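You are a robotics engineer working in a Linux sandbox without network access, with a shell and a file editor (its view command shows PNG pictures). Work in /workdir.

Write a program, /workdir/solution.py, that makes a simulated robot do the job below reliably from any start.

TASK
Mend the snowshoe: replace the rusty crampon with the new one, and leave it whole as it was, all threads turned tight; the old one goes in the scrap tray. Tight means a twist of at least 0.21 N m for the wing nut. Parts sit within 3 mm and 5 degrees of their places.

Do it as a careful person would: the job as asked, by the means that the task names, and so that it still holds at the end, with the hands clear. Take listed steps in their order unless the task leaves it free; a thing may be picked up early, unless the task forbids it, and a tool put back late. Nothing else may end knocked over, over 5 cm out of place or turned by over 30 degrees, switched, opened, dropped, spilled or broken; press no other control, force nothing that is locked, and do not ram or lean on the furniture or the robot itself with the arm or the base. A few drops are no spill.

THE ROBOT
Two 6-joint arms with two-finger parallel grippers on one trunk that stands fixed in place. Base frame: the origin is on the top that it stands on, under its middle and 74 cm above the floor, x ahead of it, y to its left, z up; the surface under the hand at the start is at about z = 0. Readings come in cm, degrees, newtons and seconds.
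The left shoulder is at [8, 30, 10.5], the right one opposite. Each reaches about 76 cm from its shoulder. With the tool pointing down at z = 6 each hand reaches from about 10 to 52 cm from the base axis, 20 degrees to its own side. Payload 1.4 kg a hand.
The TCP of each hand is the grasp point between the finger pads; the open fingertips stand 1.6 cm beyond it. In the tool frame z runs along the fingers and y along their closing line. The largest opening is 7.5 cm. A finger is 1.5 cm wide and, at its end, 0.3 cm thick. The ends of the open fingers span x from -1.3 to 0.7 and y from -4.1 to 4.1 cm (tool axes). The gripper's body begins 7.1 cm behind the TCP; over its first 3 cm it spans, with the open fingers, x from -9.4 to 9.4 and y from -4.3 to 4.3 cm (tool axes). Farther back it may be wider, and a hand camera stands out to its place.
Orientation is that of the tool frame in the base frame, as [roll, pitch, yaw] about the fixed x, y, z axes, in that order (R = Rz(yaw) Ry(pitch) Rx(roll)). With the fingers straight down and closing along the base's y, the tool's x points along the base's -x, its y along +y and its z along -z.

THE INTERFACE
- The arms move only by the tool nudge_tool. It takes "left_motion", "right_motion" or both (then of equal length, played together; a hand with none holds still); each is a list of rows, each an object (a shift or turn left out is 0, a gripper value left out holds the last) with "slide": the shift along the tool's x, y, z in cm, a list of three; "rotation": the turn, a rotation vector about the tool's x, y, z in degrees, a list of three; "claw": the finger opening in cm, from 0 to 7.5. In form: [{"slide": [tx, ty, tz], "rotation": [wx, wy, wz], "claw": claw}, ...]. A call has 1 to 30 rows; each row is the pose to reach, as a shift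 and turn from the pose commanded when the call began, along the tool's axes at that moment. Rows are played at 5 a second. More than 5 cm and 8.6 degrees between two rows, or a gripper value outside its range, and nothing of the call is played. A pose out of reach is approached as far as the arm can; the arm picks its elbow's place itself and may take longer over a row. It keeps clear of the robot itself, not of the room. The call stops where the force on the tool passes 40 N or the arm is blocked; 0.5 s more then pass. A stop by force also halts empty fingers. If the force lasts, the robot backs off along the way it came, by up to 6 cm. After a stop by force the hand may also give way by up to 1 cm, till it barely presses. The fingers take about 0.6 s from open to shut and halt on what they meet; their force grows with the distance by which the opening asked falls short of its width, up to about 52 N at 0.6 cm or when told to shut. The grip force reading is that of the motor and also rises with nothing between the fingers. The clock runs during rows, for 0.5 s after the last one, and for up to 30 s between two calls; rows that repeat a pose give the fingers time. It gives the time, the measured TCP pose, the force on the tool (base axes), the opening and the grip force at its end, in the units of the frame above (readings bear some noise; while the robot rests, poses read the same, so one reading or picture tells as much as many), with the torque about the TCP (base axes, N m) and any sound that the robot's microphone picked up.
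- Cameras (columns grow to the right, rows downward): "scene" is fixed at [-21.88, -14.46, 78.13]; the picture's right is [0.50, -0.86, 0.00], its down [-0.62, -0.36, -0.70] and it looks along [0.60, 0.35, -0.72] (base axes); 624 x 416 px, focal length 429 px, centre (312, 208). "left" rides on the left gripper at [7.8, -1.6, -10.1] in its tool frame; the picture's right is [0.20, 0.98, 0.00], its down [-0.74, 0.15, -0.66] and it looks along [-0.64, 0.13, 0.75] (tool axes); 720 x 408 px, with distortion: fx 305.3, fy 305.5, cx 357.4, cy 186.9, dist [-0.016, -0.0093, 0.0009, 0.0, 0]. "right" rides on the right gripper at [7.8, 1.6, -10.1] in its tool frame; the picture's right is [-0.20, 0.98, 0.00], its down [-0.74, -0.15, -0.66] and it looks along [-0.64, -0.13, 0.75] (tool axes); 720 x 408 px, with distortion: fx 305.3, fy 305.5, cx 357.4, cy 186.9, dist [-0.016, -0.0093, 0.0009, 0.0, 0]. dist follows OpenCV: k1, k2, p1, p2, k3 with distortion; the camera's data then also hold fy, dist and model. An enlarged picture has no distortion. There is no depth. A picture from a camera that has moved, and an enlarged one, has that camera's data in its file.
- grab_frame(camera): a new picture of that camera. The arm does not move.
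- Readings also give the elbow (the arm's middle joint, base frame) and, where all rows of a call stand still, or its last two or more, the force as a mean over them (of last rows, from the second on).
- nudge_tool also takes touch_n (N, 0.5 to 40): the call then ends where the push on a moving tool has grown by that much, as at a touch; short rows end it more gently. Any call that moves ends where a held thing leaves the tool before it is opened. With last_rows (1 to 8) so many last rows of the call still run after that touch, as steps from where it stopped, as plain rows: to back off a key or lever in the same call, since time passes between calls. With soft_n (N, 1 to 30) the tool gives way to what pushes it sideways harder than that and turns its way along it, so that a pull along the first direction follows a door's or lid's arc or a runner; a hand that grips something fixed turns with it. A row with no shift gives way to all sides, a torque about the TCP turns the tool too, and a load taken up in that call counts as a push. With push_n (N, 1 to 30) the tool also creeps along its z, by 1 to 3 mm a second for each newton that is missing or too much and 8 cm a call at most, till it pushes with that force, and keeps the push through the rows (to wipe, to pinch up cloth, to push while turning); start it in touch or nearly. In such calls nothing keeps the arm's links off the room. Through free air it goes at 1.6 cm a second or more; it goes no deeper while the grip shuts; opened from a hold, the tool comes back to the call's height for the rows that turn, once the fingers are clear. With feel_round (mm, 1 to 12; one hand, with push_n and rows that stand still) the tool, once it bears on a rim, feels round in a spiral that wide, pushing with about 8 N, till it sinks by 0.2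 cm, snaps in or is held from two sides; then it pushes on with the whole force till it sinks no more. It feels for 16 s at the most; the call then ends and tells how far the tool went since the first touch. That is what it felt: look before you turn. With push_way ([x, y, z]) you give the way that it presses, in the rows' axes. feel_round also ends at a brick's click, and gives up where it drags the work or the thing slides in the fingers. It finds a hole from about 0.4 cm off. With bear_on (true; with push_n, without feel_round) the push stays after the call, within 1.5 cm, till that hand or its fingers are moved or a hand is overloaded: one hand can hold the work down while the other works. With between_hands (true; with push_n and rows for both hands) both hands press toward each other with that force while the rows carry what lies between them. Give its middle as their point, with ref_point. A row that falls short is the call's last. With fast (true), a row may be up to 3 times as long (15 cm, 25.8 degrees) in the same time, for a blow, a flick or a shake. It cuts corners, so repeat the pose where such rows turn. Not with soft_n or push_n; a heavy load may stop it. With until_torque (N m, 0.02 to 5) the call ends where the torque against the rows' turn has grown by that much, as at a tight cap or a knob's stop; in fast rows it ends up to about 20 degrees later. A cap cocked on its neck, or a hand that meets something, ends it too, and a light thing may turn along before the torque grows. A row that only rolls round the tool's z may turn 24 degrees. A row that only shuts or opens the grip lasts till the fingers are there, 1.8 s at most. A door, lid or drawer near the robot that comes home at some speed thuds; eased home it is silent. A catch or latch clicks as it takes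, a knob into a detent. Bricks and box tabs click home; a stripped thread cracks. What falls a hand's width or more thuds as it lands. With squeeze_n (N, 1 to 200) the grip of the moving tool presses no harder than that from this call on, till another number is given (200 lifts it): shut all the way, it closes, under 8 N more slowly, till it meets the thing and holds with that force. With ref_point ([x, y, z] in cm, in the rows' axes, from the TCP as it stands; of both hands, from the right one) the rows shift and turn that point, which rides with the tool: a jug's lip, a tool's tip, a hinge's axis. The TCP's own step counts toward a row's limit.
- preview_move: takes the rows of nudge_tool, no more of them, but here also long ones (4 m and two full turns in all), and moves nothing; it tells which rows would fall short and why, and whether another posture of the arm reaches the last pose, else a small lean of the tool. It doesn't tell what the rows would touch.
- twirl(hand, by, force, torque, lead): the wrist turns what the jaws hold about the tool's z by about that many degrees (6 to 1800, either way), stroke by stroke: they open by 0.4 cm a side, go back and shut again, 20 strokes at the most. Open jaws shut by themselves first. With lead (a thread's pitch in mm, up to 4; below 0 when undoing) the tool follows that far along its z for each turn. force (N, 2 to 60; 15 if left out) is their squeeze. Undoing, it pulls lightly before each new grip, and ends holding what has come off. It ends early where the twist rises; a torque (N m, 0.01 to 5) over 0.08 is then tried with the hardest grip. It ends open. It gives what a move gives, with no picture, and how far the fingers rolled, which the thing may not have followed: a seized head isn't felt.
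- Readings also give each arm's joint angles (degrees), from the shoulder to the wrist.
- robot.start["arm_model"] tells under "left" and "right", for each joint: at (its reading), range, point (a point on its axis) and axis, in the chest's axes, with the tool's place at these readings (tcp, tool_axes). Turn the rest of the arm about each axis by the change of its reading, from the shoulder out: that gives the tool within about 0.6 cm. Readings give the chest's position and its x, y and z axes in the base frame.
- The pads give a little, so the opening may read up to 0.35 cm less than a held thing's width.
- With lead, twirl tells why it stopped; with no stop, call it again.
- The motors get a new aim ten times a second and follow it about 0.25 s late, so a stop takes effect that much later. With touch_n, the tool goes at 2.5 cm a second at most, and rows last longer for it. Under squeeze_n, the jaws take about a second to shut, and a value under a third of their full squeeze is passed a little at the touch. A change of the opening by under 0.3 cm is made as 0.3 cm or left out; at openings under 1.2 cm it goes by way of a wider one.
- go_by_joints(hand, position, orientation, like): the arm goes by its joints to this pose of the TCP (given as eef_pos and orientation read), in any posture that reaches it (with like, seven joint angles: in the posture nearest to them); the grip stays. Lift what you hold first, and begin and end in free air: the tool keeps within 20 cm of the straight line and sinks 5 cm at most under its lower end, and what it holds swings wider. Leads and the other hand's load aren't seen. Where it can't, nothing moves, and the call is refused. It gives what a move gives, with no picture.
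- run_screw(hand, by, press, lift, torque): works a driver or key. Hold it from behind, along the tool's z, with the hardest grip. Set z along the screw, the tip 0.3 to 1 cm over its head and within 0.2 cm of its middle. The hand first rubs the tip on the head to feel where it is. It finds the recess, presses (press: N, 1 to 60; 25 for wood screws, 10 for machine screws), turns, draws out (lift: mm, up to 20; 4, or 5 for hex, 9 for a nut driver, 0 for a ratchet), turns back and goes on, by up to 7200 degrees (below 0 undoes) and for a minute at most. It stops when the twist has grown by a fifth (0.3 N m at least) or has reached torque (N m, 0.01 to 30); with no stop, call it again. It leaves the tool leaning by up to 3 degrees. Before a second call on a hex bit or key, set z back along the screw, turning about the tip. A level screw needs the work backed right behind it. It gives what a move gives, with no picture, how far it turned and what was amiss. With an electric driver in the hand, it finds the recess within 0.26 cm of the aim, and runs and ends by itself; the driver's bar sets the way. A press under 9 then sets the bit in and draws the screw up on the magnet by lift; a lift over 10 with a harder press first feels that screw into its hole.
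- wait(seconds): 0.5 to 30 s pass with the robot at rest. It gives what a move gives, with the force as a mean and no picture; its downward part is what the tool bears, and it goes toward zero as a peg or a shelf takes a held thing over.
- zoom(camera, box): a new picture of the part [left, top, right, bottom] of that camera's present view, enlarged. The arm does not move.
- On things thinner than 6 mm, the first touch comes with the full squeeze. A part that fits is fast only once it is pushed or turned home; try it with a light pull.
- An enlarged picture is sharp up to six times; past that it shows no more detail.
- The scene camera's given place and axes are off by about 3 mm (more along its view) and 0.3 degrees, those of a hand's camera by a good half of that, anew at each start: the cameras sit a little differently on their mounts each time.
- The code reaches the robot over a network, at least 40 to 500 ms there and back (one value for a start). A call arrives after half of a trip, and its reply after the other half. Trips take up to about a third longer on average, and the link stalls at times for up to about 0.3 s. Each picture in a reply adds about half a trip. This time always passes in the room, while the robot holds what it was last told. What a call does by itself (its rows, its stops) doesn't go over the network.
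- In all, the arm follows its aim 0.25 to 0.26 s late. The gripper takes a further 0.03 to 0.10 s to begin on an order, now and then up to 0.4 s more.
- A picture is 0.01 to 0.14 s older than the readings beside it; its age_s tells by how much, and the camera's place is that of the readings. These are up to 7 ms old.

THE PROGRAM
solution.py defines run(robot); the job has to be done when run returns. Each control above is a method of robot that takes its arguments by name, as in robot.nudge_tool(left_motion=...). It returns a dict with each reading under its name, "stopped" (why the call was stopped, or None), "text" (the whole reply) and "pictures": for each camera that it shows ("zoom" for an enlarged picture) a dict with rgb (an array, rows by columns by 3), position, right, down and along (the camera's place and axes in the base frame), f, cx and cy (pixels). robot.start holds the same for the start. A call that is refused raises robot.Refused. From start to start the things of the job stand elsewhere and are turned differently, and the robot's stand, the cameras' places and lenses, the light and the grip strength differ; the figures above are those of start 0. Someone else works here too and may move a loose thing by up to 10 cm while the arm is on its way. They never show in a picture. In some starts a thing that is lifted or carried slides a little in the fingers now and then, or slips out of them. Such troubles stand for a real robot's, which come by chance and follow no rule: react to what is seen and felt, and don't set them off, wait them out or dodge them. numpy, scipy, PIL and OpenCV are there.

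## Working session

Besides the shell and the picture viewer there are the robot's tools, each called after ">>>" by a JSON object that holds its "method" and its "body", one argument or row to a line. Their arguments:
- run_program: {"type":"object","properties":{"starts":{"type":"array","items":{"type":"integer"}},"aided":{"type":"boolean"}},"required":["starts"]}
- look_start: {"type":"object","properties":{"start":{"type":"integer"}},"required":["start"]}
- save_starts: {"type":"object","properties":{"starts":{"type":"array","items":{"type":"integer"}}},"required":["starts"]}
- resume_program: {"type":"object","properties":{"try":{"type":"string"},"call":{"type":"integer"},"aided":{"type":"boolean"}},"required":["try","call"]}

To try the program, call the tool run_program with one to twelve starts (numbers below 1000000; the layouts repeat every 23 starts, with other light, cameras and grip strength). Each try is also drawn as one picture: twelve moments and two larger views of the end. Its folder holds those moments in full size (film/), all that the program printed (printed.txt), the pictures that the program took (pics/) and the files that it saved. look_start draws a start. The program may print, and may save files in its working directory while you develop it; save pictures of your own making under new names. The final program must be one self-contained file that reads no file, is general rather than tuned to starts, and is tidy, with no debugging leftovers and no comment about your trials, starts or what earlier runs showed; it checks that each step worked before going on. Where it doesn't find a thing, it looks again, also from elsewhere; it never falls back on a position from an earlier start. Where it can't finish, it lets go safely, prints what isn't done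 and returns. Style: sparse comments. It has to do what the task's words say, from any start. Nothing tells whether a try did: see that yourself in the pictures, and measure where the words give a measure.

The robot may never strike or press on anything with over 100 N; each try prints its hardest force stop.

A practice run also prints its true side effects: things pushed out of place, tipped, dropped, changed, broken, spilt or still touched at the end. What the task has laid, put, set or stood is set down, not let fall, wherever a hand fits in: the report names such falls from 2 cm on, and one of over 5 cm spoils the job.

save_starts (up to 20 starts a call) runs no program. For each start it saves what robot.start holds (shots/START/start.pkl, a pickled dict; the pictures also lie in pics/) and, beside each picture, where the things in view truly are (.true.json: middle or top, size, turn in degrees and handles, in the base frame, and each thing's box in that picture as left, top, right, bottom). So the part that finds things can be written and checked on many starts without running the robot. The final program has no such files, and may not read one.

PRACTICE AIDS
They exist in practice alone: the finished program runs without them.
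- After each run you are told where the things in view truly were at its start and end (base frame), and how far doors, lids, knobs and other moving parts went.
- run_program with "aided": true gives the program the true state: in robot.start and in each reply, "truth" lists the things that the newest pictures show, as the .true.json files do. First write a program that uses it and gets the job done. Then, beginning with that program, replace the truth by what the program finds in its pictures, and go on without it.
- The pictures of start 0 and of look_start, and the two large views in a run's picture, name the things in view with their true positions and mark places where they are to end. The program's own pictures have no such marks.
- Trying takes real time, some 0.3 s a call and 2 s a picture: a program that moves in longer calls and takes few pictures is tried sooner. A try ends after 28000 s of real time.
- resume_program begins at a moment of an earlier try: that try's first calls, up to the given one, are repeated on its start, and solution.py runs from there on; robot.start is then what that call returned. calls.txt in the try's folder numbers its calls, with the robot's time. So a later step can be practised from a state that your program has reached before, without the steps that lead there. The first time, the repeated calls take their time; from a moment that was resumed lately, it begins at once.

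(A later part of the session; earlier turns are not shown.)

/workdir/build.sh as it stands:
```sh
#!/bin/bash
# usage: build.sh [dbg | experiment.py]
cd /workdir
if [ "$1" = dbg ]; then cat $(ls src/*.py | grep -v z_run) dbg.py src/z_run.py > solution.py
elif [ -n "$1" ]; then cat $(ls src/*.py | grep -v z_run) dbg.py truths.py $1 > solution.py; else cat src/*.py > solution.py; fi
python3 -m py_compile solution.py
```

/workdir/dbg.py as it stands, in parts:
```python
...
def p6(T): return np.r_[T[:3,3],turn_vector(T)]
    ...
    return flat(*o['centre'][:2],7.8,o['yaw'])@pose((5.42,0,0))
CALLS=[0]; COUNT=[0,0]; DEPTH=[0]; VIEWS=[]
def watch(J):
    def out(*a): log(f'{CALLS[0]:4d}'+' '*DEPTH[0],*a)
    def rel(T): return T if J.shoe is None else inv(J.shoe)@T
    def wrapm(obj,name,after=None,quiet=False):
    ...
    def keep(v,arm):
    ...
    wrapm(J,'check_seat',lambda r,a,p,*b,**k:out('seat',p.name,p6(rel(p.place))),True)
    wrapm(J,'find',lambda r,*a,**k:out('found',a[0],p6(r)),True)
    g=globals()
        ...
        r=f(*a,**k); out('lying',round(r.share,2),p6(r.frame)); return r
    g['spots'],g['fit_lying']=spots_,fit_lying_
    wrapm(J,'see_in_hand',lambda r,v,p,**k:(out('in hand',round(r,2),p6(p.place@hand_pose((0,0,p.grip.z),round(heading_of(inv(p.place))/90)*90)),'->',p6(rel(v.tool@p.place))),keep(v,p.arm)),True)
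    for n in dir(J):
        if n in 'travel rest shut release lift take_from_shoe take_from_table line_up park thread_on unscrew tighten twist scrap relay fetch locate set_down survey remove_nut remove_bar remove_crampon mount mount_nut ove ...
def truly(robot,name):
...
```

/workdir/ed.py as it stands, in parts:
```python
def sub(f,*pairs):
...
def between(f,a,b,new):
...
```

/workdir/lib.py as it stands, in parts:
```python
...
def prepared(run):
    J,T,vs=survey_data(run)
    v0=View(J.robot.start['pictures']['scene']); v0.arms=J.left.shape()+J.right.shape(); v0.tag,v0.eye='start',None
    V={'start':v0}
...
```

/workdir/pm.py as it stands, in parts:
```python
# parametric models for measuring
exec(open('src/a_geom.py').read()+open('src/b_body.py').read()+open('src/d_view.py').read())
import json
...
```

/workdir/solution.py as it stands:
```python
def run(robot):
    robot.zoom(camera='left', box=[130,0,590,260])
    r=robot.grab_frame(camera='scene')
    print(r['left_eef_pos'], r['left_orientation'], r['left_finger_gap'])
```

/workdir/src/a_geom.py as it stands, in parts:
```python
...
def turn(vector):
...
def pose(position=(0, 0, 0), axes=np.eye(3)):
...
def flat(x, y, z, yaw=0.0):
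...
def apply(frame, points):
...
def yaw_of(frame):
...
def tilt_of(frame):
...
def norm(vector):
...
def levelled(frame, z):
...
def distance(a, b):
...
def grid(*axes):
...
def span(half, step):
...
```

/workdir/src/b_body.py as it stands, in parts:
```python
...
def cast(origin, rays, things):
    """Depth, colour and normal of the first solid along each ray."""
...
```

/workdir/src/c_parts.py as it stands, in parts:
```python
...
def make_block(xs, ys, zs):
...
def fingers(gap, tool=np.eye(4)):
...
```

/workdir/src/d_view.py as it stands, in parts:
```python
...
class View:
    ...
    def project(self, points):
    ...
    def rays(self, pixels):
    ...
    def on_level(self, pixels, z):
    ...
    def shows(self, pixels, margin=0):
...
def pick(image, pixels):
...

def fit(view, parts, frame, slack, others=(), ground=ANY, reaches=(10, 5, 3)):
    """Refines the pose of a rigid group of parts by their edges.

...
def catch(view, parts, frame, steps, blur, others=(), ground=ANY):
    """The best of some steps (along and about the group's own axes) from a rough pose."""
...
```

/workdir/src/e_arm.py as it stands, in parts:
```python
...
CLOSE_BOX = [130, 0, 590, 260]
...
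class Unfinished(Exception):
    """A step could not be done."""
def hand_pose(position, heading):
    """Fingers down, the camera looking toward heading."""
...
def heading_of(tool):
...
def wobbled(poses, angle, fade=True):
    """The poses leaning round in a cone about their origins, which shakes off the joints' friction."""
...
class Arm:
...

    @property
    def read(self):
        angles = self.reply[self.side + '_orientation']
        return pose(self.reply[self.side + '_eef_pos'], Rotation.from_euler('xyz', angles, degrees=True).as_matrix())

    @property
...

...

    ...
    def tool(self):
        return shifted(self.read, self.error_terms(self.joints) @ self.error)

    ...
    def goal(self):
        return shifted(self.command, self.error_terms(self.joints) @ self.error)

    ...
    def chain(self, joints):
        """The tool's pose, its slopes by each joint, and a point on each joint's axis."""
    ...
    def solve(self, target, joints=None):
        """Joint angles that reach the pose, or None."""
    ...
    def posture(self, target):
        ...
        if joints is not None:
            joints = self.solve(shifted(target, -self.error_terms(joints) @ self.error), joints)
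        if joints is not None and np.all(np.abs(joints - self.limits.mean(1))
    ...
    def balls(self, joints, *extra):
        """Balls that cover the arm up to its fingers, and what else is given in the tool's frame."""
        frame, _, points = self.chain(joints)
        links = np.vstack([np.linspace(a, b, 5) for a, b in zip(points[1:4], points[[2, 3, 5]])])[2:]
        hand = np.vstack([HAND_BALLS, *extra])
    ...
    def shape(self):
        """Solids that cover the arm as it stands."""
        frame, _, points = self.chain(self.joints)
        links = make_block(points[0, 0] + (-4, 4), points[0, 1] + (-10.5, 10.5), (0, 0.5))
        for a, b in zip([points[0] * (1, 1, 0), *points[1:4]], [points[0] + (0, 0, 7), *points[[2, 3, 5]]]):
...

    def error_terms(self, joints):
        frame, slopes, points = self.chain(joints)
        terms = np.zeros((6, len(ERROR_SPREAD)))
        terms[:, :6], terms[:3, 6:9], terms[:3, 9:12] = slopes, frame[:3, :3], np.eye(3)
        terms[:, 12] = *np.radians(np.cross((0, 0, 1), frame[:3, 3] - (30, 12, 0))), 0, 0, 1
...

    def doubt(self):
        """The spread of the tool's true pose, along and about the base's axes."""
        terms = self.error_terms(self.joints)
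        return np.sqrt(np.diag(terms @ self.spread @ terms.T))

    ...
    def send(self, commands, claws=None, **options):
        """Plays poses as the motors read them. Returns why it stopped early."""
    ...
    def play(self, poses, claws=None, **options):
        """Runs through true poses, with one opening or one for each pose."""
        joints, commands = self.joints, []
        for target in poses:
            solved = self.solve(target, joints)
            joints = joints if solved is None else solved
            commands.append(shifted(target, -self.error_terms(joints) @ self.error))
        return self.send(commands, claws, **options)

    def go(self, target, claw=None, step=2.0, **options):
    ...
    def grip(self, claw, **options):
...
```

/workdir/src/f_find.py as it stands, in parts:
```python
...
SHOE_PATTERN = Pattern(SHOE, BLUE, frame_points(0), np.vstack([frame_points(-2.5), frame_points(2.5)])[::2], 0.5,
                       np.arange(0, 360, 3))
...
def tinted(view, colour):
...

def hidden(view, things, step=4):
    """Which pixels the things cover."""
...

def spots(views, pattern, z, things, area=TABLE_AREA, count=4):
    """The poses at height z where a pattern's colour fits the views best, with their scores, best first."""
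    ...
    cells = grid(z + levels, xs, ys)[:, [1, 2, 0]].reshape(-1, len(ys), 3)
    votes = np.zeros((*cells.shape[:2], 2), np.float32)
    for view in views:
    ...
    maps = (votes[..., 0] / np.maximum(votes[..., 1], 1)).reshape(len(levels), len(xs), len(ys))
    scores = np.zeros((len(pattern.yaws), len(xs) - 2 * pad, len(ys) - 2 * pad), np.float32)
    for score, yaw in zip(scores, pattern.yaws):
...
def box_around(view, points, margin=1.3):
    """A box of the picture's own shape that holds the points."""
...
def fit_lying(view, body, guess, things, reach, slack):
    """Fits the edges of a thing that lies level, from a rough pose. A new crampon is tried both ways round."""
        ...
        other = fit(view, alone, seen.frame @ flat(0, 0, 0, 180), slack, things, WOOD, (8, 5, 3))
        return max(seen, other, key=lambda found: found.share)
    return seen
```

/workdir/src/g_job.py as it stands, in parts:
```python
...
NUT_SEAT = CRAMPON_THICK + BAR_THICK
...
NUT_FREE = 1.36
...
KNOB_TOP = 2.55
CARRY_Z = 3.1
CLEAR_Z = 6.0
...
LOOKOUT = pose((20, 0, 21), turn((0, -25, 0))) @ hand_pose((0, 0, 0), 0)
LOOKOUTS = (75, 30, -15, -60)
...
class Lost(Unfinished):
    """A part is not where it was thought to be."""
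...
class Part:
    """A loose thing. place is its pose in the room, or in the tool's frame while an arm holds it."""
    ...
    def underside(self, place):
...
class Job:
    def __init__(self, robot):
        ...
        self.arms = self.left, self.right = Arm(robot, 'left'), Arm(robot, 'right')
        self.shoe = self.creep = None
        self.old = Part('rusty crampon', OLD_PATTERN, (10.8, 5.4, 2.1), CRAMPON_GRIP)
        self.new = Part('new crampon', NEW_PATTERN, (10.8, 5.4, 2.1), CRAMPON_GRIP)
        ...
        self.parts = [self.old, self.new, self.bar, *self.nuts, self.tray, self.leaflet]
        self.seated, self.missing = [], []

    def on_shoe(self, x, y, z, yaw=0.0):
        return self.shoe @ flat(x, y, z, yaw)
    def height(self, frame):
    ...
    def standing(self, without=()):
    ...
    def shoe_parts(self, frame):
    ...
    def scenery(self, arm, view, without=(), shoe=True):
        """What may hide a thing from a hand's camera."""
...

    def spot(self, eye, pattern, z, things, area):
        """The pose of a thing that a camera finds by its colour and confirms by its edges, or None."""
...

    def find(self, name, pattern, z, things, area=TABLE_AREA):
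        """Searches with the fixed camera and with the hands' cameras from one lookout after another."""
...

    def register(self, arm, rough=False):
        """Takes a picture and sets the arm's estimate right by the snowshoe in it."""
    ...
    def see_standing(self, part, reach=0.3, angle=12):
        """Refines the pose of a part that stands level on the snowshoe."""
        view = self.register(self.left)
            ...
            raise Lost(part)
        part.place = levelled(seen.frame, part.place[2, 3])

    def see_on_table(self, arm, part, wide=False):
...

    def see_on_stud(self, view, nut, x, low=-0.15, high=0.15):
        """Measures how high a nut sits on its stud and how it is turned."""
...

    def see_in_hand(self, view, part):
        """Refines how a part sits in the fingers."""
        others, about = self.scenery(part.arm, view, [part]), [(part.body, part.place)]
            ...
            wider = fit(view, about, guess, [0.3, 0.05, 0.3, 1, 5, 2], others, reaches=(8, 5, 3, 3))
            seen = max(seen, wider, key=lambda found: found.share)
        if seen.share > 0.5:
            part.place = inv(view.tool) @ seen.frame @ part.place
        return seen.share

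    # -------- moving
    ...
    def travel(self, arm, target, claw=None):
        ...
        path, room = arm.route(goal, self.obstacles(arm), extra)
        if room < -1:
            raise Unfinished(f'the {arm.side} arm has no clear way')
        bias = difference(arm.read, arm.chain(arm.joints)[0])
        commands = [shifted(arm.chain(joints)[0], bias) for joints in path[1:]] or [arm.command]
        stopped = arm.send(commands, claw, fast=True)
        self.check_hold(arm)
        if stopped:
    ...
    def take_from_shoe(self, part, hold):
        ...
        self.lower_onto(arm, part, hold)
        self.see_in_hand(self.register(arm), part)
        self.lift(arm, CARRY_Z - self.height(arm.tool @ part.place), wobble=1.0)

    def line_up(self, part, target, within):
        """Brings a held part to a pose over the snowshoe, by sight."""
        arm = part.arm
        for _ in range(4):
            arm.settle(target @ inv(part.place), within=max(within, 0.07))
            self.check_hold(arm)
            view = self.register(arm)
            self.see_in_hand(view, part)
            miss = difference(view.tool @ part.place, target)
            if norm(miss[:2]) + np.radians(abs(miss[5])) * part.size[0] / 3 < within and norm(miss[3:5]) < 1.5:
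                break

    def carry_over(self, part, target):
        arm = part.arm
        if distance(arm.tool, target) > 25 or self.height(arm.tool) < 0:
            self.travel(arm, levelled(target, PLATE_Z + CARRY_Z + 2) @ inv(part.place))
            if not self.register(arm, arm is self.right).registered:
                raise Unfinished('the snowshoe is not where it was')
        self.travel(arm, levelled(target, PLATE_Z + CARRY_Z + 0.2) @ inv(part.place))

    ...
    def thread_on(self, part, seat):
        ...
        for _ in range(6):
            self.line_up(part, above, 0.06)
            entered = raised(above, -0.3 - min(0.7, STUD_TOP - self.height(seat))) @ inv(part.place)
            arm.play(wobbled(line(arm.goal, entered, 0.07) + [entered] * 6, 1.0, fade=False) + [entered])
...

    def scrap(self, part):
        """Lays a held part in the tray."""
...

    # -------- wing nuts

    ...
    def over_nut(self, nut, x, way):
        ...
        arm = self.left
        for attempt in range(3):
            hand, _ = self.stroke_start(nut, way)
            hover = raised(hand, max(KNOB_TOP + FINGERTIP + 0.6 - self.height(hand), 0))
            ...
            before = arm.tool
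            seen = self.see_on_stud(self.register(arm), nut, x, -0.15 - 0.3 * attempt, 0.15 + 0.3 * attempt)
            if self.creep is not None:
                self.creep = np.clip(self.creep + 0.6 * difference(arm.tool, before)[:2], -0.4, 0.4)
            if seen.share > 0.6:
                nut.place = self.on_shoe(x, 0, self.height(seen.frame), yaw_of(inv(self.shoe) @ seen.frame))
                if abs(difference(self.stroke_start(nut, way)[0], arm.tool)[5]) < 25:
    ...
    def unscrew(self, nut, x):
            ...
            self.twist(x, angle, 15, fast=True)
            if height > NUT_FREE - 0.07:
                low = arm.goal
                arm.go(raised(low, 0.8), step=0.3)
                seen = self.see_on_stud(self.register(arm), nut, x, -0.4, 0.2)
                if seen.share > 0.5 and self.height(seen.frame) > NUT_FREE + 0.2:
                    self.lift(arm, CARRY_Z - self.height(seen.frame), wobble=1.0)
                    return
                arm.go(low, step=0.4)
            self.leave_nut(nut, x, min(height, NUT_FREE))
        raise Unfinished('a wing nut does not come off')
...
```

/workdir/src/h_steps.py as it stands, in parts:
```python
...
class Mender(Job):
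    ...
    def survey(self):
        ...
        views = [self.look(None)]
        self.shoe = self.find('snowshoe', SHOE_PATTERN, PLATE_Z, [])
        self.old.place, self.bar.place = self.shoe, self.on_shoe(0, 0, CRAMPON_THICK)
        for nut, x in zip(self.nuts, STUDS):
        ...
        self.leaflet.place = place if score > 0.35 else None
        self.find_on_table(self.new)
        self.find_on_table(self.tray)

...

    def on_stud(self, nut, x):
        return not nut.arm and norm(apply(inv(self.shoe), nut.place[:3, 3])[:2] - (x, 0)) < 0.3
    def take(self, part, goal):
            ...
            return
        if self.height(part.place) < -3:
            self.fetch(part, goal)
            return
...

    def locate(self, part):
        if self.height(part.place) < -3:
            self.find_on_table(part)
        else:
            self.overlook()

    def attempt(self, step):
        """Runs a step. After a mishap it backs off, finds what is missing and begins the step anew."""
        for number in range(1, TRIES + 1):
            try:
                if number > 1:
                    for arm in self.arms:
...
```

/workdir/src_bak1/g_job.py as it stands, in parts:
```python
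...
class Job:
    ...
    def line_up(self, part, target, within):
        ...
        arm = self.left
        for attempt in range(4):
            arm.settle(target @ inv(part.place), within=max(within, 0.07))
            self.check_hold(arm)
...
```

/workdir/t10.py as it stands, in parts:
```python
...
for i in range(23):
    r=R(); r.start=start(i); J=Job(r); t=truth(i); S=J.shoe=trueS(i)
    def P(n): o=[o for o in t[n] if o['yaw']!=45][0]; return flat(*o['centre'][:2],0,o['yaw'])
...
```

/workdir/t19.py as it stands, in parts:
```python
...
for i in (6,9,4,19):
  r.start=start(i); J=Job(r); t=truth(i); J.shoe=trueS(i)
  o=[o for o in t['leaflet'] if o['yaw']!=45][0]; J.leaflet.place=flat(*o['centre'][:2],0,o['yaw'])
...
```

View /workdir/v/a.png

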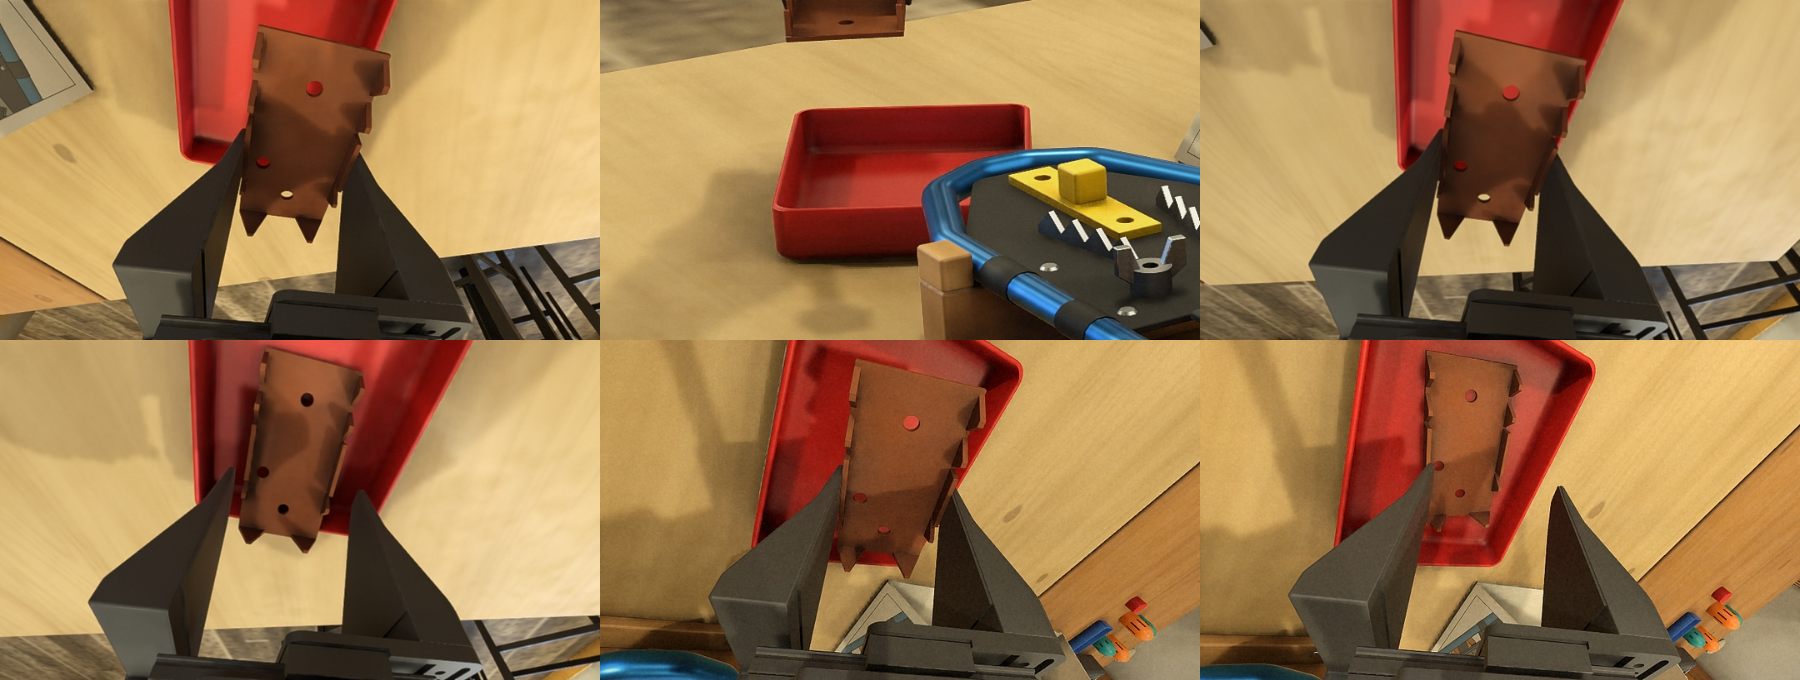

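```bash
cd /workdir && python3 - <<'E'
from ed import *
a='src/e_arm.py'
sub(a,"shifted(self.read, self.error_terms(self.joints) @ self.error)","shifted(self.read, self.offset(self.joints))",
"shifted(self.command, self.error_terms(self.joints) @ self.error)","shifted(self.command, self.offset(self.joints))",
"self.solve(shifted(target, -self.error_terms(joints) @ self.error), joints)","self.solve(shifted(target, -self.offset(joints)), joints)",
'''        frame, _, points = self.chain(joints)
        links = np.vstack(''','''        frame, slopes, points = self.chain(joints)
        frame = shifted(frame, self.error_terms(frame, slopes, points) @ self.error)
        links = np.vstack(''',
'''        frame, _, points = self.chain(self.joints)
        links = make_block(''','''        frame, points = self.tool, self.chain(self.joints)[2]
        links = make_block(''',
'''    def error_terms(self, joints):
        frame, slopes, points = self.chain(joints)
''','''    @staticmethod
    def error_terms(frame, slopes, points):
''',
'''    def doubt(self):
        """The spread of the tool's true pose, along and about the base's axes."""
        terms = self.error_terms(self.joints)
''','''    def offset(self, joints):
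        """How far the tool truly lies from where the motors read it."""
        return self.error_terms(*self.chain(joints)) @ self.error

    def doubt(self):
        """The spread of the tool's true pose, along and about the base's axes."""
        terms = self.error_terms(*self.chain(self.joints))
''','''        terms = self.error_terms(self.joints)
        tool = known''','''        terms = self.error_terms(*self.chain(self.joints))
        tool = known''',
'''        joints, commands = self.joints, []
        for target in poses:
            solved = self.solve(target, joints)
            joints = joints if solved is None else solved
            commands.append(shifted(target, -self.error_terms(joints) @ self.error))
''','''        joints, commands = self.joints, []
        for target in poses:
            solved = self.solve(shifted(target, -self.offset(joints)), joints)
            joints = joints if solved is None else solved
            commands.append(shifted(target, -self.offset(joints)))
''')
f='src/f_find.py'
between(f,'def hidden(','def spots(','''def depth_map(view, things, step=4):
    """How far the nearest of the things is at or next to each pixel."""
    columns, rows = (np.arange(step / 2, size, step) for size in view.size)
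    depth = cast(view.frame[:3, 3], view.rays(grid(rows, columns)[:, ::-1]), things)[0]
    depth = np.minimum(depth, 999).reshape(len(rows), len(columns)).astype(np.float32)
    return cv2.resize(cv2.erode(depth, np.ones((3, 3))), tuple(view.size), interpolation=cv2.INTER_NEAREST)


''')
between(f,'    votes = np.zeros(','    scores = np.zeros(','''    votes, voters = np.zeros((2, *cells.shape[:2]), np.float32)
    for view in views:
        pixels, ways = view.project(cells), cells - view.frame[:3, 3]
        matching = pick(cv2.GaussianBlur(tinted(view, pattern.colour).astype(np.float32), (0, 0), 1.0), pixels)
        free = pick(depth_map(view, things + view.arms), pixels) > np.linalg.norm(ways, axis=-1) - 2
        free |= (matching > 0.5) & (pattern.colour != GREY)
        free &= view.shows(pixels) & (ways @ view.frame[:3, 2] > 1)
        votes += free * (2 * matching - 1)
        voters += free
    maps = (votes / np.maximum(voters, 1)).reshape(len(levels), len(xs), len(ys))
''')
g='src/g_job.py'
sub(g,"CARRY_Z = 3.1","CARRY_Z = 4.0",
'''        self.shoe = self.creep = None
''','''        self.snowshoe = Part('snowshoe', SHOE_PATTERN, (44, 14.7, 0))
''',"self.seated, self.missing = [], []","self.seated, self.missing, self.creep = [], [], None",
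'''    def on_shoe(self''','''    @property
    def shoe(self):
        return self.snowshoe.place

    def on_shoe(self''',
"raise Unfinished('the snowshoe is not where it was')","raise Lost(self.snowshoe)",
'''        if room < -1:
''','''        if room < -0.5:
''',
'''        bias = difference(arm.read, arm.chain(arm.joints)[0])
        commands = [shifted(arm.chain(joints)[0], bias) for joints in path[1:]] or [arm.command]
        stopped = arm.send(commands, claw, fast=True)
''','''        lead = difference(arm.command, arm.chain(arm.joints)[0])
        commands = [shifted(arm.chain(joints)[0], lead * share) for joints, share in zip(path, np.linspace(1, 0, len(path)))]
        stopped = arm.send(commands[1:] or commands, claw, fast=True)
''',
'''        self.see_in_hand(self.register(arm), part)
        self.lift(arm, CARRY_Z - self.height(arm.tool @ part.place), wobble=1.0)
''','''        self.see_in_hand(self.register(arm), part)
        self.lift_clear(part)

    def lift_clear(self, part):
        """Draws a held part up off the studs, and on until it is seen to be above all on the snowshoe."""
        arm = part.arm
        self.lift(arm, STUD_TOP + 0.7 - self.height(arm.goal @ part.place), wobble=1.0)
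        for _ in range(4):
            self.lift(arm, CARRY_Z + 0.5 + PLATE_Z - part.underside(arm.tool @ part.place)[:, 2].min())
            self.see_in_hand(self.register(arm), part)
            if part.underside(arm.tool @ part.place)[:, 2].min() > PLATE_Z + CARRY_Z - 0.6:
                return
        raise Unfinished(f'the {part.name} does not come clear of the snowshoe')
''',
'''            self.travel(arm, levelled(target, PLATE_Z + CARRY_Z + 2) @ inv(part.place))
''','''            self.travel(arm, levelled(target, PLATE_Z + CARRY_Z + 1.5) @ inv(part.place))
''',"PLATE_Z + CARRY_Z + 0.2) @","PLATE_Z + CARRY_Z) @",
'''            self.line_up(part, above, 0.06)
''','''            if not self.line_up(part, above, 0.06).registered:
                raise Lost(self.snowshoe)
''','''and norm(miss[3:5]) < 1.5:
                break
''','''and norm(miss[3:5]) < 1.5:
                break
        return view
''','''"""Brings a held part to a pose over the snowshoe, by sight."""''','''"""Brings a held part to a pose over the snowshoe, by sight. Returns the last view."""''')
between(g,'    def find(self','    def register(','''    def find(self, part, z=0.0):
        """Searches with the fixed camera and with the hands' cameras from one lookout after another."""
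        things = [] if part is self.snowshoe else self.shoe_parts(self.shoe) + self.standing([part])
        lookouts = [(arm, way * bearing) for arm, way in zip(self.arms, (-1, 1)) for bearing in LOOKOUTS]
        for arm, bearing in [(self.left, None), *lookouts]:
            if bearing is not None:
                lookout = flat(*arm.points[0, :2], 0, bearing) @ LOOKOUT
                if self.room(arm, lookout) < 2:
                    continue
                self.travel(arm, lookout)
            found = self.spot(None, part, z, things) or self.spot(arm, part, z, things)
            if arm is self.right:
                self.rest(arm)
            if found:
                return
        raise Unfinished(f'the {part.name} is not found')

''')
between(g,'    def spot(self','    def find(self','''    def spot(self, eye, part, z, things):
        """Tells whether a camera finds a part by its colour and confirms it by its edges, and notes its place."""
        view = self.look(eye)
        for guess, score in spots([view], part.pattern, z, things):
            if score > 0.4:
                close = self.look(eye, box_around(view, apply(guess, part.pattern.outside), 2.5 if eye else 1.3))
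                slack = [2, 2, 2, 3, 3, 6] if eye else [1, 1, 0.3, 0.4, 0.4, 6]
                seen = fit_lying(close, part.body, guess, things + close.arms, 2.0, slack)
                if seen.share > 0.62:
                    middle = seen.frame[:3, 3] if eye else close.on_level(close.project(seen.frame[:3, 3]), z)
                    part.place = flat(*middle[:2], z, yaw_of(seen.frame))
                    return True
        return False

''')
between(g,'    def see_on_stud(','    def see_in_hand(','''    def see_on_stud(self, view, nut, x, wide=False):
        """Measures how high a nut sits on its stud and how it is turned."""
        others, alone, fits = self.scenery(self.left, view, [nut]), [(NUT, pose())], []
        steps = grid([0], [0], span(0.6 if wide else 0.15, 0.05), [0], [0], span(24, 3))
        for yaw in range(0, 180 if wide else 1, 45):
            guess = self.on_shoe(x, 0, self.height(nut.place), yaw_of(inv(self.shoe) @ nut.place) + yaw)
            guess = catch(view, alone, guess, steps, 2, others)
            fits.append(fit(view, alone, guess, [0.03, 0.03, 0.3, 0.5, 0.5, 10], others, reaches=(6, 4, 3)))
        return best(*fits)

''')
sub(g,"seen = max(seen, wider, key=lambda found: found.share)","seen = best(seen, wider)",
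'''            part.place = inv(view.tool) @ seen.frame @ part.place
        return seen.share
''','''            part.place = inv(view.tool) @ seen.frame @ part.place
        return seen.share > 0.5
''','''"""Refines how a part sits in the fingers."""''','''"""Refines how a part sits in the fingers. Tells whether it was seen there."""''',
'''        for attempt in range(3):
            hand, _ = self.stroke_start(nut, way)''','''        for attempt in range(4):
            hand, _ = self.stroke_start(nut, way)''',
"seen = self.see_on_stud(self.register(arm), nut, x, -0.15 - 0.3 * attempt, 0.15 + 0.3 * attempt)","seen = self.see_on_stud(self.register(arm), nut, x, attempt > 0)",
"            if seen.share > 0.6:\n                nut.place","            if seen.share > 0.68:\n                nut.place",
'''            if height > NUT_FREE - 0.07:
                low = arm.goal
                arm.go(raised(low, 0.8), step=0.3)
                seen = self.see_on_stud(self.register(arm), nut, x, -0.4, 0.2)
                if seen.share > 0.5 and self.height(seen.frame) > NUT_FREE + 0.2:
                    self.lift(arm, CARRY_Z - self.height(seen.frame), wobble=1.0)
                    return
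                arm.go(low, step=0.4)
''','''            if height > NUT_FREE - 0.07 and arm.gap > nut.grip.width - 0.5:
                low = arm.tool
                arm.play(wobbled(line(arm.goal, raised(low, 0.9), 0.15), 1.0))
                seen = self.see_in_hand(self.register(arm), nut)
                if seen and self.height(arm.tool @ nut.place) > NUT_FREE + 0.25:
                    self.lift_clear(nut)
                    return
                arm.go(raised(low, -0.2), step=0.4)
''')
sub(f,"return max(seen, other, key=lambda found: found.share)","return best(seen, other)")
sub('src/d_view.py','''def fit(view, parts''','''def best(*fits):
    return max(fits, key=lambda found: found.share)


def fit(view, parts''')
between(g,'    def scrap(','    # -------- wing nuts','''    def see_tray(self, arm, hand):
        """Measures the tray from far enough behind a pose in it to see its near end. Returns how far it was off."""
        expected = self.tray.place
        self.travel(arm, shifted(hand, turn((0, 0, heading_of(hand))) @ (-7, 0, 9)))
        self.see_on_table(arm, self.tray, wide=True)
        return distance(self.tray.place, expected)

    def scrap(self, part):
        """Lays a held part in the tray, and makes sure that the tray is still around it."""
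        arm = part.arm
        for _ in range(4):
            if self.see_tray(arm, self.over_tray(part)[0]) < 1:
                break
        self.see_in_hand(arm.look(CLOSE_BOX), part)
        hand, floor = self.over_tray(part)
        self.travel(arm, raised(hand, 6))
        self.set_down(part, hand, floor)
        part.place = levelled(part.place, TRAY_FLOOR)
        self.see_tray(arm, hand)

''')
h='src/h_steps.py'
sub(h,"        self.shoe = self.find('snowshoe', SHOE_PATTERN, PLATE_Z, [])\n","        self.find(self.snowshoe, PLATE_Z)\n",
"self.find_on_table(self.new)","self.find(self.new)","self.find_on_table(self.tray)","self.find(self.tray)",
"raise Unfinished('the snowshoe is not where it was')","raise Lost(self.snowshoe)",
"if self.height(part.place) < -3:\n            self.fetch","if not self.on_top(part):\n            self.fetch",
'''    def on_stud(self''','''    def on_top(self, part):
        return part.place is not None and not part.arm and self.height(part.place) > -3

    def on_stud(self''')
between(h,'    def locate(','    def attempt(','''    def locate(self, part):
        if part is self.snowshoe:
            riders = [(rider, inv(self.shoe) @ rider.place) for rider in self.parts if self.on_top(rider)]
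            self.find(part, PLATE_Z)
            for rider, place in riders:
                rider.place = self.shoe @ place
            self.overlook()
        elif not (self.on_top(part) and self.find_on_shoe(part)):
            self.find(part)

''')
sub(g,'''    def lift_clear(self''','''    def find_on_shoe(self, part):
        """Searches the snowshoe around a part's last place, from several sides. Tells whether it was found."""
        arm, alone, last = self.left, [(part.body, pose())], part.place
        steps = grid(span(5, 0.25), span(5, 0.25), [0], [0], [0], [0])
        x = np.clip(apply(inv(self.shoe), last[:3, 3])[0], -18, 4)
        for swing in (0, 60, -60):
            self.travel(arm, hand_pose(self.on_shoe(x, 0, 7)[:3, 3], arm.bearing(last) + swing), 7)
            view = self.register(arm)
            others, fits = self.scenery(arm, view, [part]), []
            for z, yaw in grid((DECK_Z, NUT_SEAT), range(0, 360 if part is self.new else 180, 15)):
                guess = catch(view, alone, levelled(last, PLATE_Z + z) @ flat(0, 0, 0, yaw), steps, 3, others)
                if all(distance(guess, place) > 1.5 for body, place in self.standing([part]) if body is part.body):
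                    fits.append(fit(view, alone, guess, [0.5, 0.5, 0.7, 4, 4, 8], others, reaches=(10, 6, 4, 3)))
            if fits and best(*fits).share > 0.7:
                part.place = best(*fits).frame
                return True
        return False

    def lift_clear(self''',
"part.place = levelled(seen.frame, part.place[2, 3])\n","part.place = seen.frame if tilt_of(part.place) > 3 else levelled(seen.frame, part.place[2, 3])\n",
"part that stands level on the snowshoe","part that stands on the snowshoe")
s=open('dbg.py').read()
s=s.replace("wrapm(J,'find',lambda r,*a,**k:out('found',a[0],p6(r)),True)","""wrapm(J,'find',lambda r,p,*a,**k:out('found',p.name,p6(p.place)),True)
    wrapm(J,'find_on_shoe',lambda r,p,*a,**k:out('found on shoe',r,p.name,p6(rel(p.place))),True)
    wrapm(J,'look',lambda v,eye,*a,**k:eye and a and keep(v,eye),True)""")
s=s.replace("    wrapm(J,'see_in_hand',lambda r,v,p,**k:(out('in hand',round(r,2),","    wrapm(J,'see_in_hand',lambda r,v,p,**k:(out('in hand',round(LAST[0],2),")
s=s.replace("    g['spots'],","""    def fit_(*a,f=fit,**k):
        r=f(*a,**k); LAST[0]=r.share; return r
    g['fit']=fit_
    g['spots'],""").replace("CALLS=[0];","LAST=[0]; CALLS=[0];").replace("overlook clear_hand","overlook lift_clear see_tray clear_hand")
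open('dbg.py','w').write(s)
E
sed -i 's/J.shoe=trueS/J.snowshoe.place=trueS/; s/S=J.shoe=/S=J.snowshoe.place=/' t10.py t19.py; sed -i 's/v0.arms=J.left/v0.arms=[(MAST,pose())]+J.left/' lib.py
./build.sh dbg && python3 t13.py $(cd runs; ls -d 020_*) && python3 t10.py | cut -c1-150
```

```text
115[-21, -13, 79] | shoe (0.88, 0.3, 0) 0.69 | leaflet (0.77, 1.2, 5) 0.57 | tray (0.81, 1.1, 2) 0.61 | new (0.99, 0.3, 0) 0.81
116[-8, -37, 96] | shoe (0.89, 1.1, 0) 0.7 | leaflet (0.67, 1.3, 2) 0.51 | tray (0.72, 1.4, 10) 0.58 | new (0.98, 0.6, -8) 0.81
117[-53, -94, 123] | shoe (0.72, 1.0, 0) 0.53 | leaflet (0.8, 0.6, -1) 0.61 | tray (0.85, 1.4, 1) 0.61 | new (0.74, 0.3, -7) 0.69
118[-1, 16, 116] | shoe (0.87, 0.5, 0) 0.78 | leaflet (0.77, 1.1, 0) 0.49 | tray (0.93, 0.2, 3) 0.65 | new (0.99, 0.2, -6) 0.8
119[-28, -77, 104] | shoe (0.75, 0.7, 0) 0.55 | leaflet (0.75, 0.9, -2) 0.58 | tray (0.78, 1.2, 0) 0.64 | new (0.96, 0.4, 0) 0.61
120[0, 16, 118] | shoe (0.87, 0.5, 0) 0.79 | leaflet (0.72, 1.3, -1) 0.43 | tray (0.94, 0.1, 4) 0.65 | new (0.98, 0.7, 0) 0.59
121[-37, -31, 81] | shoe (0.9, 1.6, 0) 0.68 | leaflet (0.72, 2.6, -1) 0.53 | tray (0.87, 0.9, -2) 0.6 | new (0.98, 1.6, -1) 0.67
122[-17, 26, 93] | shoe (0.87, 0.7, 0) 0.72 | leaflet (0.81, 0.6, 0) 0.55 | tray (0.96, 0.3, 1) 0.79 | new (0.98, 0.5, 3) 0.88
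123[-44, 24, 69] | shoe (0.66, 1.7, 0) 0.56 | leaflet (0.76, 1.3, 1) 0.56 | tray (0.89, 0.3, -5) 0.65 | new (0.72, 66.5, -50) 0.63 BAD[]
124[-79, 12, 83] | shoe (0.79, 0.2, 0) 0.59 | leaflet (0.57, 1.4, 3) 0.5 | tray (0.72, 1.3, -5) 0.55 | new (0.98, 0.4, 7) 0.78
125[44, 80, 123] | shoe (0.83, 0.7, 0) 0.6 | leaflet (0.72, 0.5, -1) 0.45 | tray (0.95, 0.8, -2) 0.64 | new (0.85, 0.4, 4) 0.7
126[-28, 123, 72] | shoe (0.53, 1.8, 0) 0.4 | leaflet (0.68, 1.5, -2) 0.54 | tray (0.93, 0.7, -1) 0.65 | new (0.95, 1.0, -3) 0.86
0 [21.  -9.7] -108 ([('l', 0, 0, 0.0)], 1.9) 0.1 [2, 2]
1 [29.9 -4. ] -19 ([('l', 0, 12, 0.0)], 2.0) 0.1 [2, 3]
2 [ 42.1 -17.7] 178 ([('r', 180, 0, 2.5)], 2.3, [26.0, -18.0], 180, [('l', 0, 0, 0.0), ('l', 0, 12, 0.0)]) 2.2 [1, 2]
3 [ 39.3 -15. ] 159 ([('r', 180, 0, 0.0)], 2.3, [34.0, -12.0], 160, [('l', 180, 12, 0.0)]) 1.5 [2, 3]
4 [ 27.2 -26.8] -63 ([('r', 0, 0, 0.0)], 2.8, [22.0, -18.0], -60, [('l', 0, 12, 0.0)]) 2.5 [1, 2]
5 [27.9 -9.1] -45 ([('l', 0, 0, 0.0)], 2.8) 0.1 [2, 3]
6 [ 15.8 -16.1] 55 ([('l', 180, 12, 0.0)], 0.7, [18.0, -18.0], 20, [('l', 180, 12, 0.0), ('l', 0, 0, 0.0)]) 1.9 [2, 3]
7 [ 21.  -13.9] 168 ([('l', 180, 0, 0.0)], 2.8) 0.1 [2, 2]
8 [15.3 -4.2] -157 ([('l', 0, 0, 0.0)], 2.0) 0.1 [2, 2]
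9 [ 11.5 -10.6] 155 ([('l', 180, 12, 0.0)], 2.3) 0.1 [2, 2]
10 [  9.4 -13.3] 131 ([('r', 0, 0, 0.0)], 1.3, [18.0, -20.0], 120, [('l', 180, 12, 0.0), ('r', 180, 0, 0.0), ('r', 180, 12, 0.0)]) 1.9 [2, 3]
11 [ 33.  -22.2] -15 ([('r', 0, 0, 0.0)], 2.8, [26.0, -16.0], -20, [('l', 0, 12, 0.0)]) 2.6 [1, 2]
12 [  9.  -14.5] 84 ([('l', 180, 24, 0.0)], 2.0, [18.0, -20.0], 120, [('l', 180, 12, 0.0), ('r', 180, 12, 0.0)]) 3.8 [2, 2]
13 [14.9 -0.4] 72 ([('l', 180, 0, 0.0)], 2.8) 0.1 [2, 2]
14 [ 39.3 -18.3] 106 ([('r', 0, 0, 0.0)], 2.8, [26.0, -16.0], 40, [('l', 0, 0, 0.0)]) 3.7 [1, 2]
15 [ 8.9 -4.8] -127 ([('l', 0, 12, -2.5)], 0.8, [10.0, -8.0], -120, [('l', 0, 12, 0.0)]) 1.7 [2, 2]
16 [33.3 -7.7] 141 ([('l', 180, 12, 0.0)], 1.7) 0.1 [2, 3]
17 [11.6 -8.7] -112 ([('l', 0, 12, 0.0)], 2.6) 0.1 [2, 2]
18 [ 38.2 -17.9] 39 ([('r', 0, 0, 0.0)], 2.6, [26.0, -16.0], 40, [('l', 0, 0, 0.0)]) 2.5 [1, 2]
19 [14.9  4.5] -167 ([('l', 0, 0, 0.0)], 2.0) 0.1 [2, 2]
20 [ 22.6 -21.5] 127 ([('r', 180, 0, 0.0)], 2.8) 0.1 [2, 3]
21 [ 22.4 -12.2] 31 ([('l', 180, 0, 0.0)], 2.0) 0.1 [2, 3]
22 [ 31.2 -13.9] -19 ([('l', 0, 12, 0.0)], 1.8) 0.1 [1, 2]
```

```bash
cd /workdir && ls && wc -l src/*.py solution.py && cat build.sh && cat src/h_steps.py src/z_run.py
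```

```text
F.json
P.json
__pycache__
base.py
big.py
build.sh
dbg.py
dev.py
e1.py
e10.py
e11.py
e12.py
e13.py
e14.py
e15.py
e2.py
e3.py
e4.py
e5.py
e5h.py
e6.py
e7.py
e8.py
e9.py
ed.py
err.pkl
lg.sh
lib.py
mont.py
o.txt
pics
pm.py
runs
shots
slides.py
solution.py
src
src_bak1
src_bak2
src_old1
start0
t1.py
t10.py
t11.py
t12.py
t13.py
t14.py
t15.py
t16.py
t17.py
t18.py
t19.py
t2.py
t3.py
t4.py
t5.py
t6.py
t7.py
t8.py
t9.py
tile.py
truths.py
v
    95 src/a_geom.py
    91 src/b_body.py
   143 src/c_parts.py
   170 src/d_view.py
   257 src/e_arm.py
   117 src/f_find.py
   599 src/g_job.py
   155 src/h_steps.py
    17 src/z_run.py
  1725 solution.py
  3369 total
#!/bin/bash
# usage: build.sh [dbg | experiment.py]
cd /workdir
if [ "$1" = dbg ]; then cat $(ls src/*.py | grep -v z_run) dbg.py src/z_run.py > solution.py
elif [ -n "$1" ]; then cat $(ls src/*.py | grep -v z_run) dbg.py truths.py $1 > solution.py; else cat src/*.py > solution.py; fi
python3 -m py_compile solution.py


# ---------------------------------------------------------------- the steps

NUT_SPOTS = ((-9.3, -2.9), (-9.3, 2.9))
BAR_SPOT = (-19.5, 0)
TRIES = 5


class Mender(Job):
    """The steps of the job. Each can be begun anew from wherever a mishap left its part."""

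    def steps(self):
        return [('find the things', self.survey),
                ('take off the rear wing nut', lambda: self.remove_nut(0)),
                ('take off the front wing nut', lambda: self.remove_nut(1)),
                ('take off the clamp bar', self.remove_bar),
                ('scrap the rusty crampon', self.remove_crampon),
                ('fit the new crampon', lambda: self.mount(self.new, 0)),
                ('fit the clamp bar', lambda: self.mount(self.bar, CRAMPON_THICK)),
                ('tighten the front wing nut', lambda: self.mount_nut(1)),
                ('tighten the rear wing nut', lambda: self.mount_nut(0))]

    def survey(self):
        self.rest(self.right)
        self.rest(self.left)
        views = [self.look(None)]
        self.find(self.snowshoe, PLATE_Z)
        self.old.place, self.bar.place = self.shoe, self.on_shoe(0, 0, CRAMPON_THICK)
        for nut, x in zip(self.nuts, STUDS):
            nut.place = self.on_shoe(x, 0, NUT_SEAT)
        self.seated = [self.old, self.bar]
        for swing in (0, 70, -70):
            self.overlook(swing)
            views.append(self.look(self.left))
        views.append(self.look(None))
        place, score = spots(views, LEAFLET_PATTERN, 0, self.shoe_parts(self.shoe), area_around(self.shoe, 40), 1)[0]
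        self.leaflet.place = place if score > 0.35 else None
        self.find(self.new)
        self.find(self.tray)

    def overlook(self, swing=0):
        """Takes the left hand over the binding plate and sets its estimate right there."""
        self.travel(self.left, hand_pose(self.on_shoe(0, 0, 7)[:3, 3], self.left.bearing(self.shoe) + swing), 5)
        if not self.register(self.left, swing == 0).registered:
            raise Lost(self.snowshoe)

    def facing(self, nut, place):
        """A place for a held nut, turned so that the hand is at ease there."""
        return flat(*place[:3, 3], nut.arm.bearing(place) - 75 - heading_of(inv(nut.place)))

    def on_top(self, part):
        return part.place is not None and not part.arm and self.height(part.place) > -3

    def on_stud(self, nut, x):
        return not nut.arm and norm(apply(inv(self.shoe), nut.place[:3, 3])[:2] - (x, 0)) < 0.3

    def take(self, part, goal):
        """Gets a part into a hand, with a hold that suits the place where it is to go."""
        if part.arm:
            return
        if not self.on_top(part):
            self.fetch(part, goal)
            return
        if part in self.nuts:
            ease = self.left.bearing(part.place) - 20
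            holds = sorted(part.holds(), key=lambda hold: abs(wrap(heading_of(part.place @ hold) - ease)))
        else:
            holds = self.shoe_holds(self.left, part.holds(), part.place, goal)
        if not holds:
            raise Unfinished(f'the {part.name} is out of reach')
        self.take_from_shoe(part, holds[0])

    def remove_nut(self, index):
        nut, spot = self.nuts[index], self.on_shoe(*NUT_SPOTS[index], DECK_Z)
        if self.on_stud(nut, STUDS[index]):
            self.unscrew(nut, STUDS[index])
        self.take(nut, spot)
        self.park(nut, self.facing(nut, spot))

    def remove_bar(self):
        spot = self.on_shoe(*BAR_SPOT, DECK_Z)
        self.take(self.bar, spot)
        self.park(self.bar, spot)

    def in_tray(self, part):
        return not part.arm and np.all(np.abs(apply(inv(self.tray.place), part.place[:3, 3])) < (4, 3.5, 1))

    def remove_crampon(self):
        if not self.in_tray(self.old):
            self.take(self.old, self.shoe)
            self.scrap(self.old)
        if not self.in_tray(self.old):
            raise Unfinished('the rusty crampon is not in the tray')
        self.rest(self.left)

    def mount(self, part, height):
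        seat = self.on_shoe(0, 0, height)
        self.take(part, seat)
        arm = part.arm
        self.thread_on(part, seat)
        self.check_seat(arm, part, seat)
        if arm is self.right:
            self.rest(arm)

    def mount_nut(self, index):
        nut, x = self.nuts[index], STUDS[index]
        if not self.on_stud(nut, x):
            seat = self.on_shoe(x, 0, NUT_FREE)
            self.take(nut, seat)
            self.thread_on(nut, self.facing(nut, seat))
        self.tighten(nut, x)

    def back_off(self, arm):
        self.lift(arm, min(5, CLEAR_Z - self.height(arm.tool)))

    def locate(self, part):
        if part is self.snowshoe:
            riders = [(rider, inv(self.shoe) @ rider.place) for rider in self.parts if self.on_top(rider)]
            self.find(part, PLATE_Z)
            for rider, place in riders:
                rider.place = self.shoe @ place
            self.overlook()
        elif not (self.on_top(part) and self.find_on_shoe(part)):
            self.find(part)

    def attempt(self, step):
        """Runs a step. After a mishap it backs off, finds what is missing and begins the step anew."""
        for number in range(1, TRIES + 1):
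            try:
                if number > 1:
                    for arm in self.arms:
                        self.back_off(arm)
                while self.missing:
                    self.locate(self.missing[0])
                    self.missing.pop(0)
                return step()
            except Unfinished as trouble:
                if isinstance(trouble, Lost) and trouble.part not in self.missing:
                    self.missing.append(trouble.part)
                if number == TRIES:
                    raise
                print(f'Trying again: {trouble}.')

    def clear_hand(self, arm):
        """Lays down what an arm still holds and takes the arm out of the way."""
        self.back_off(arm)
        part = self.held(arm)
        if part:
            hold = inv(part.place)
            for spot in self.free_spots(part, arm.tool @ part.place):
                if self.takers(part, spot, [(arm, hold)]):
                    self.lay_on_table(part, spot)
                    break
        self.rest(arm)


def run(robot):
    job = Mender(robot)
    steps = job.steps()
    try:
        while steps:
            job.attempt(steps[0][1])
            steps.pop(0)
        print('The snowshoe is mended.')
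    except (Unfinished, robot.Refused) as trouble:
        print(f'Stopped: {trouble}. Not done: {", ".join(name for name, _ in steps)}.')
    for arm in job.arms:
        try:
            job.clear_hand(arm)
        except (Unfinished, robot.Refused) as trouble:
            print(f'The {arm.side} hand is not clear: {trouble}.')
```

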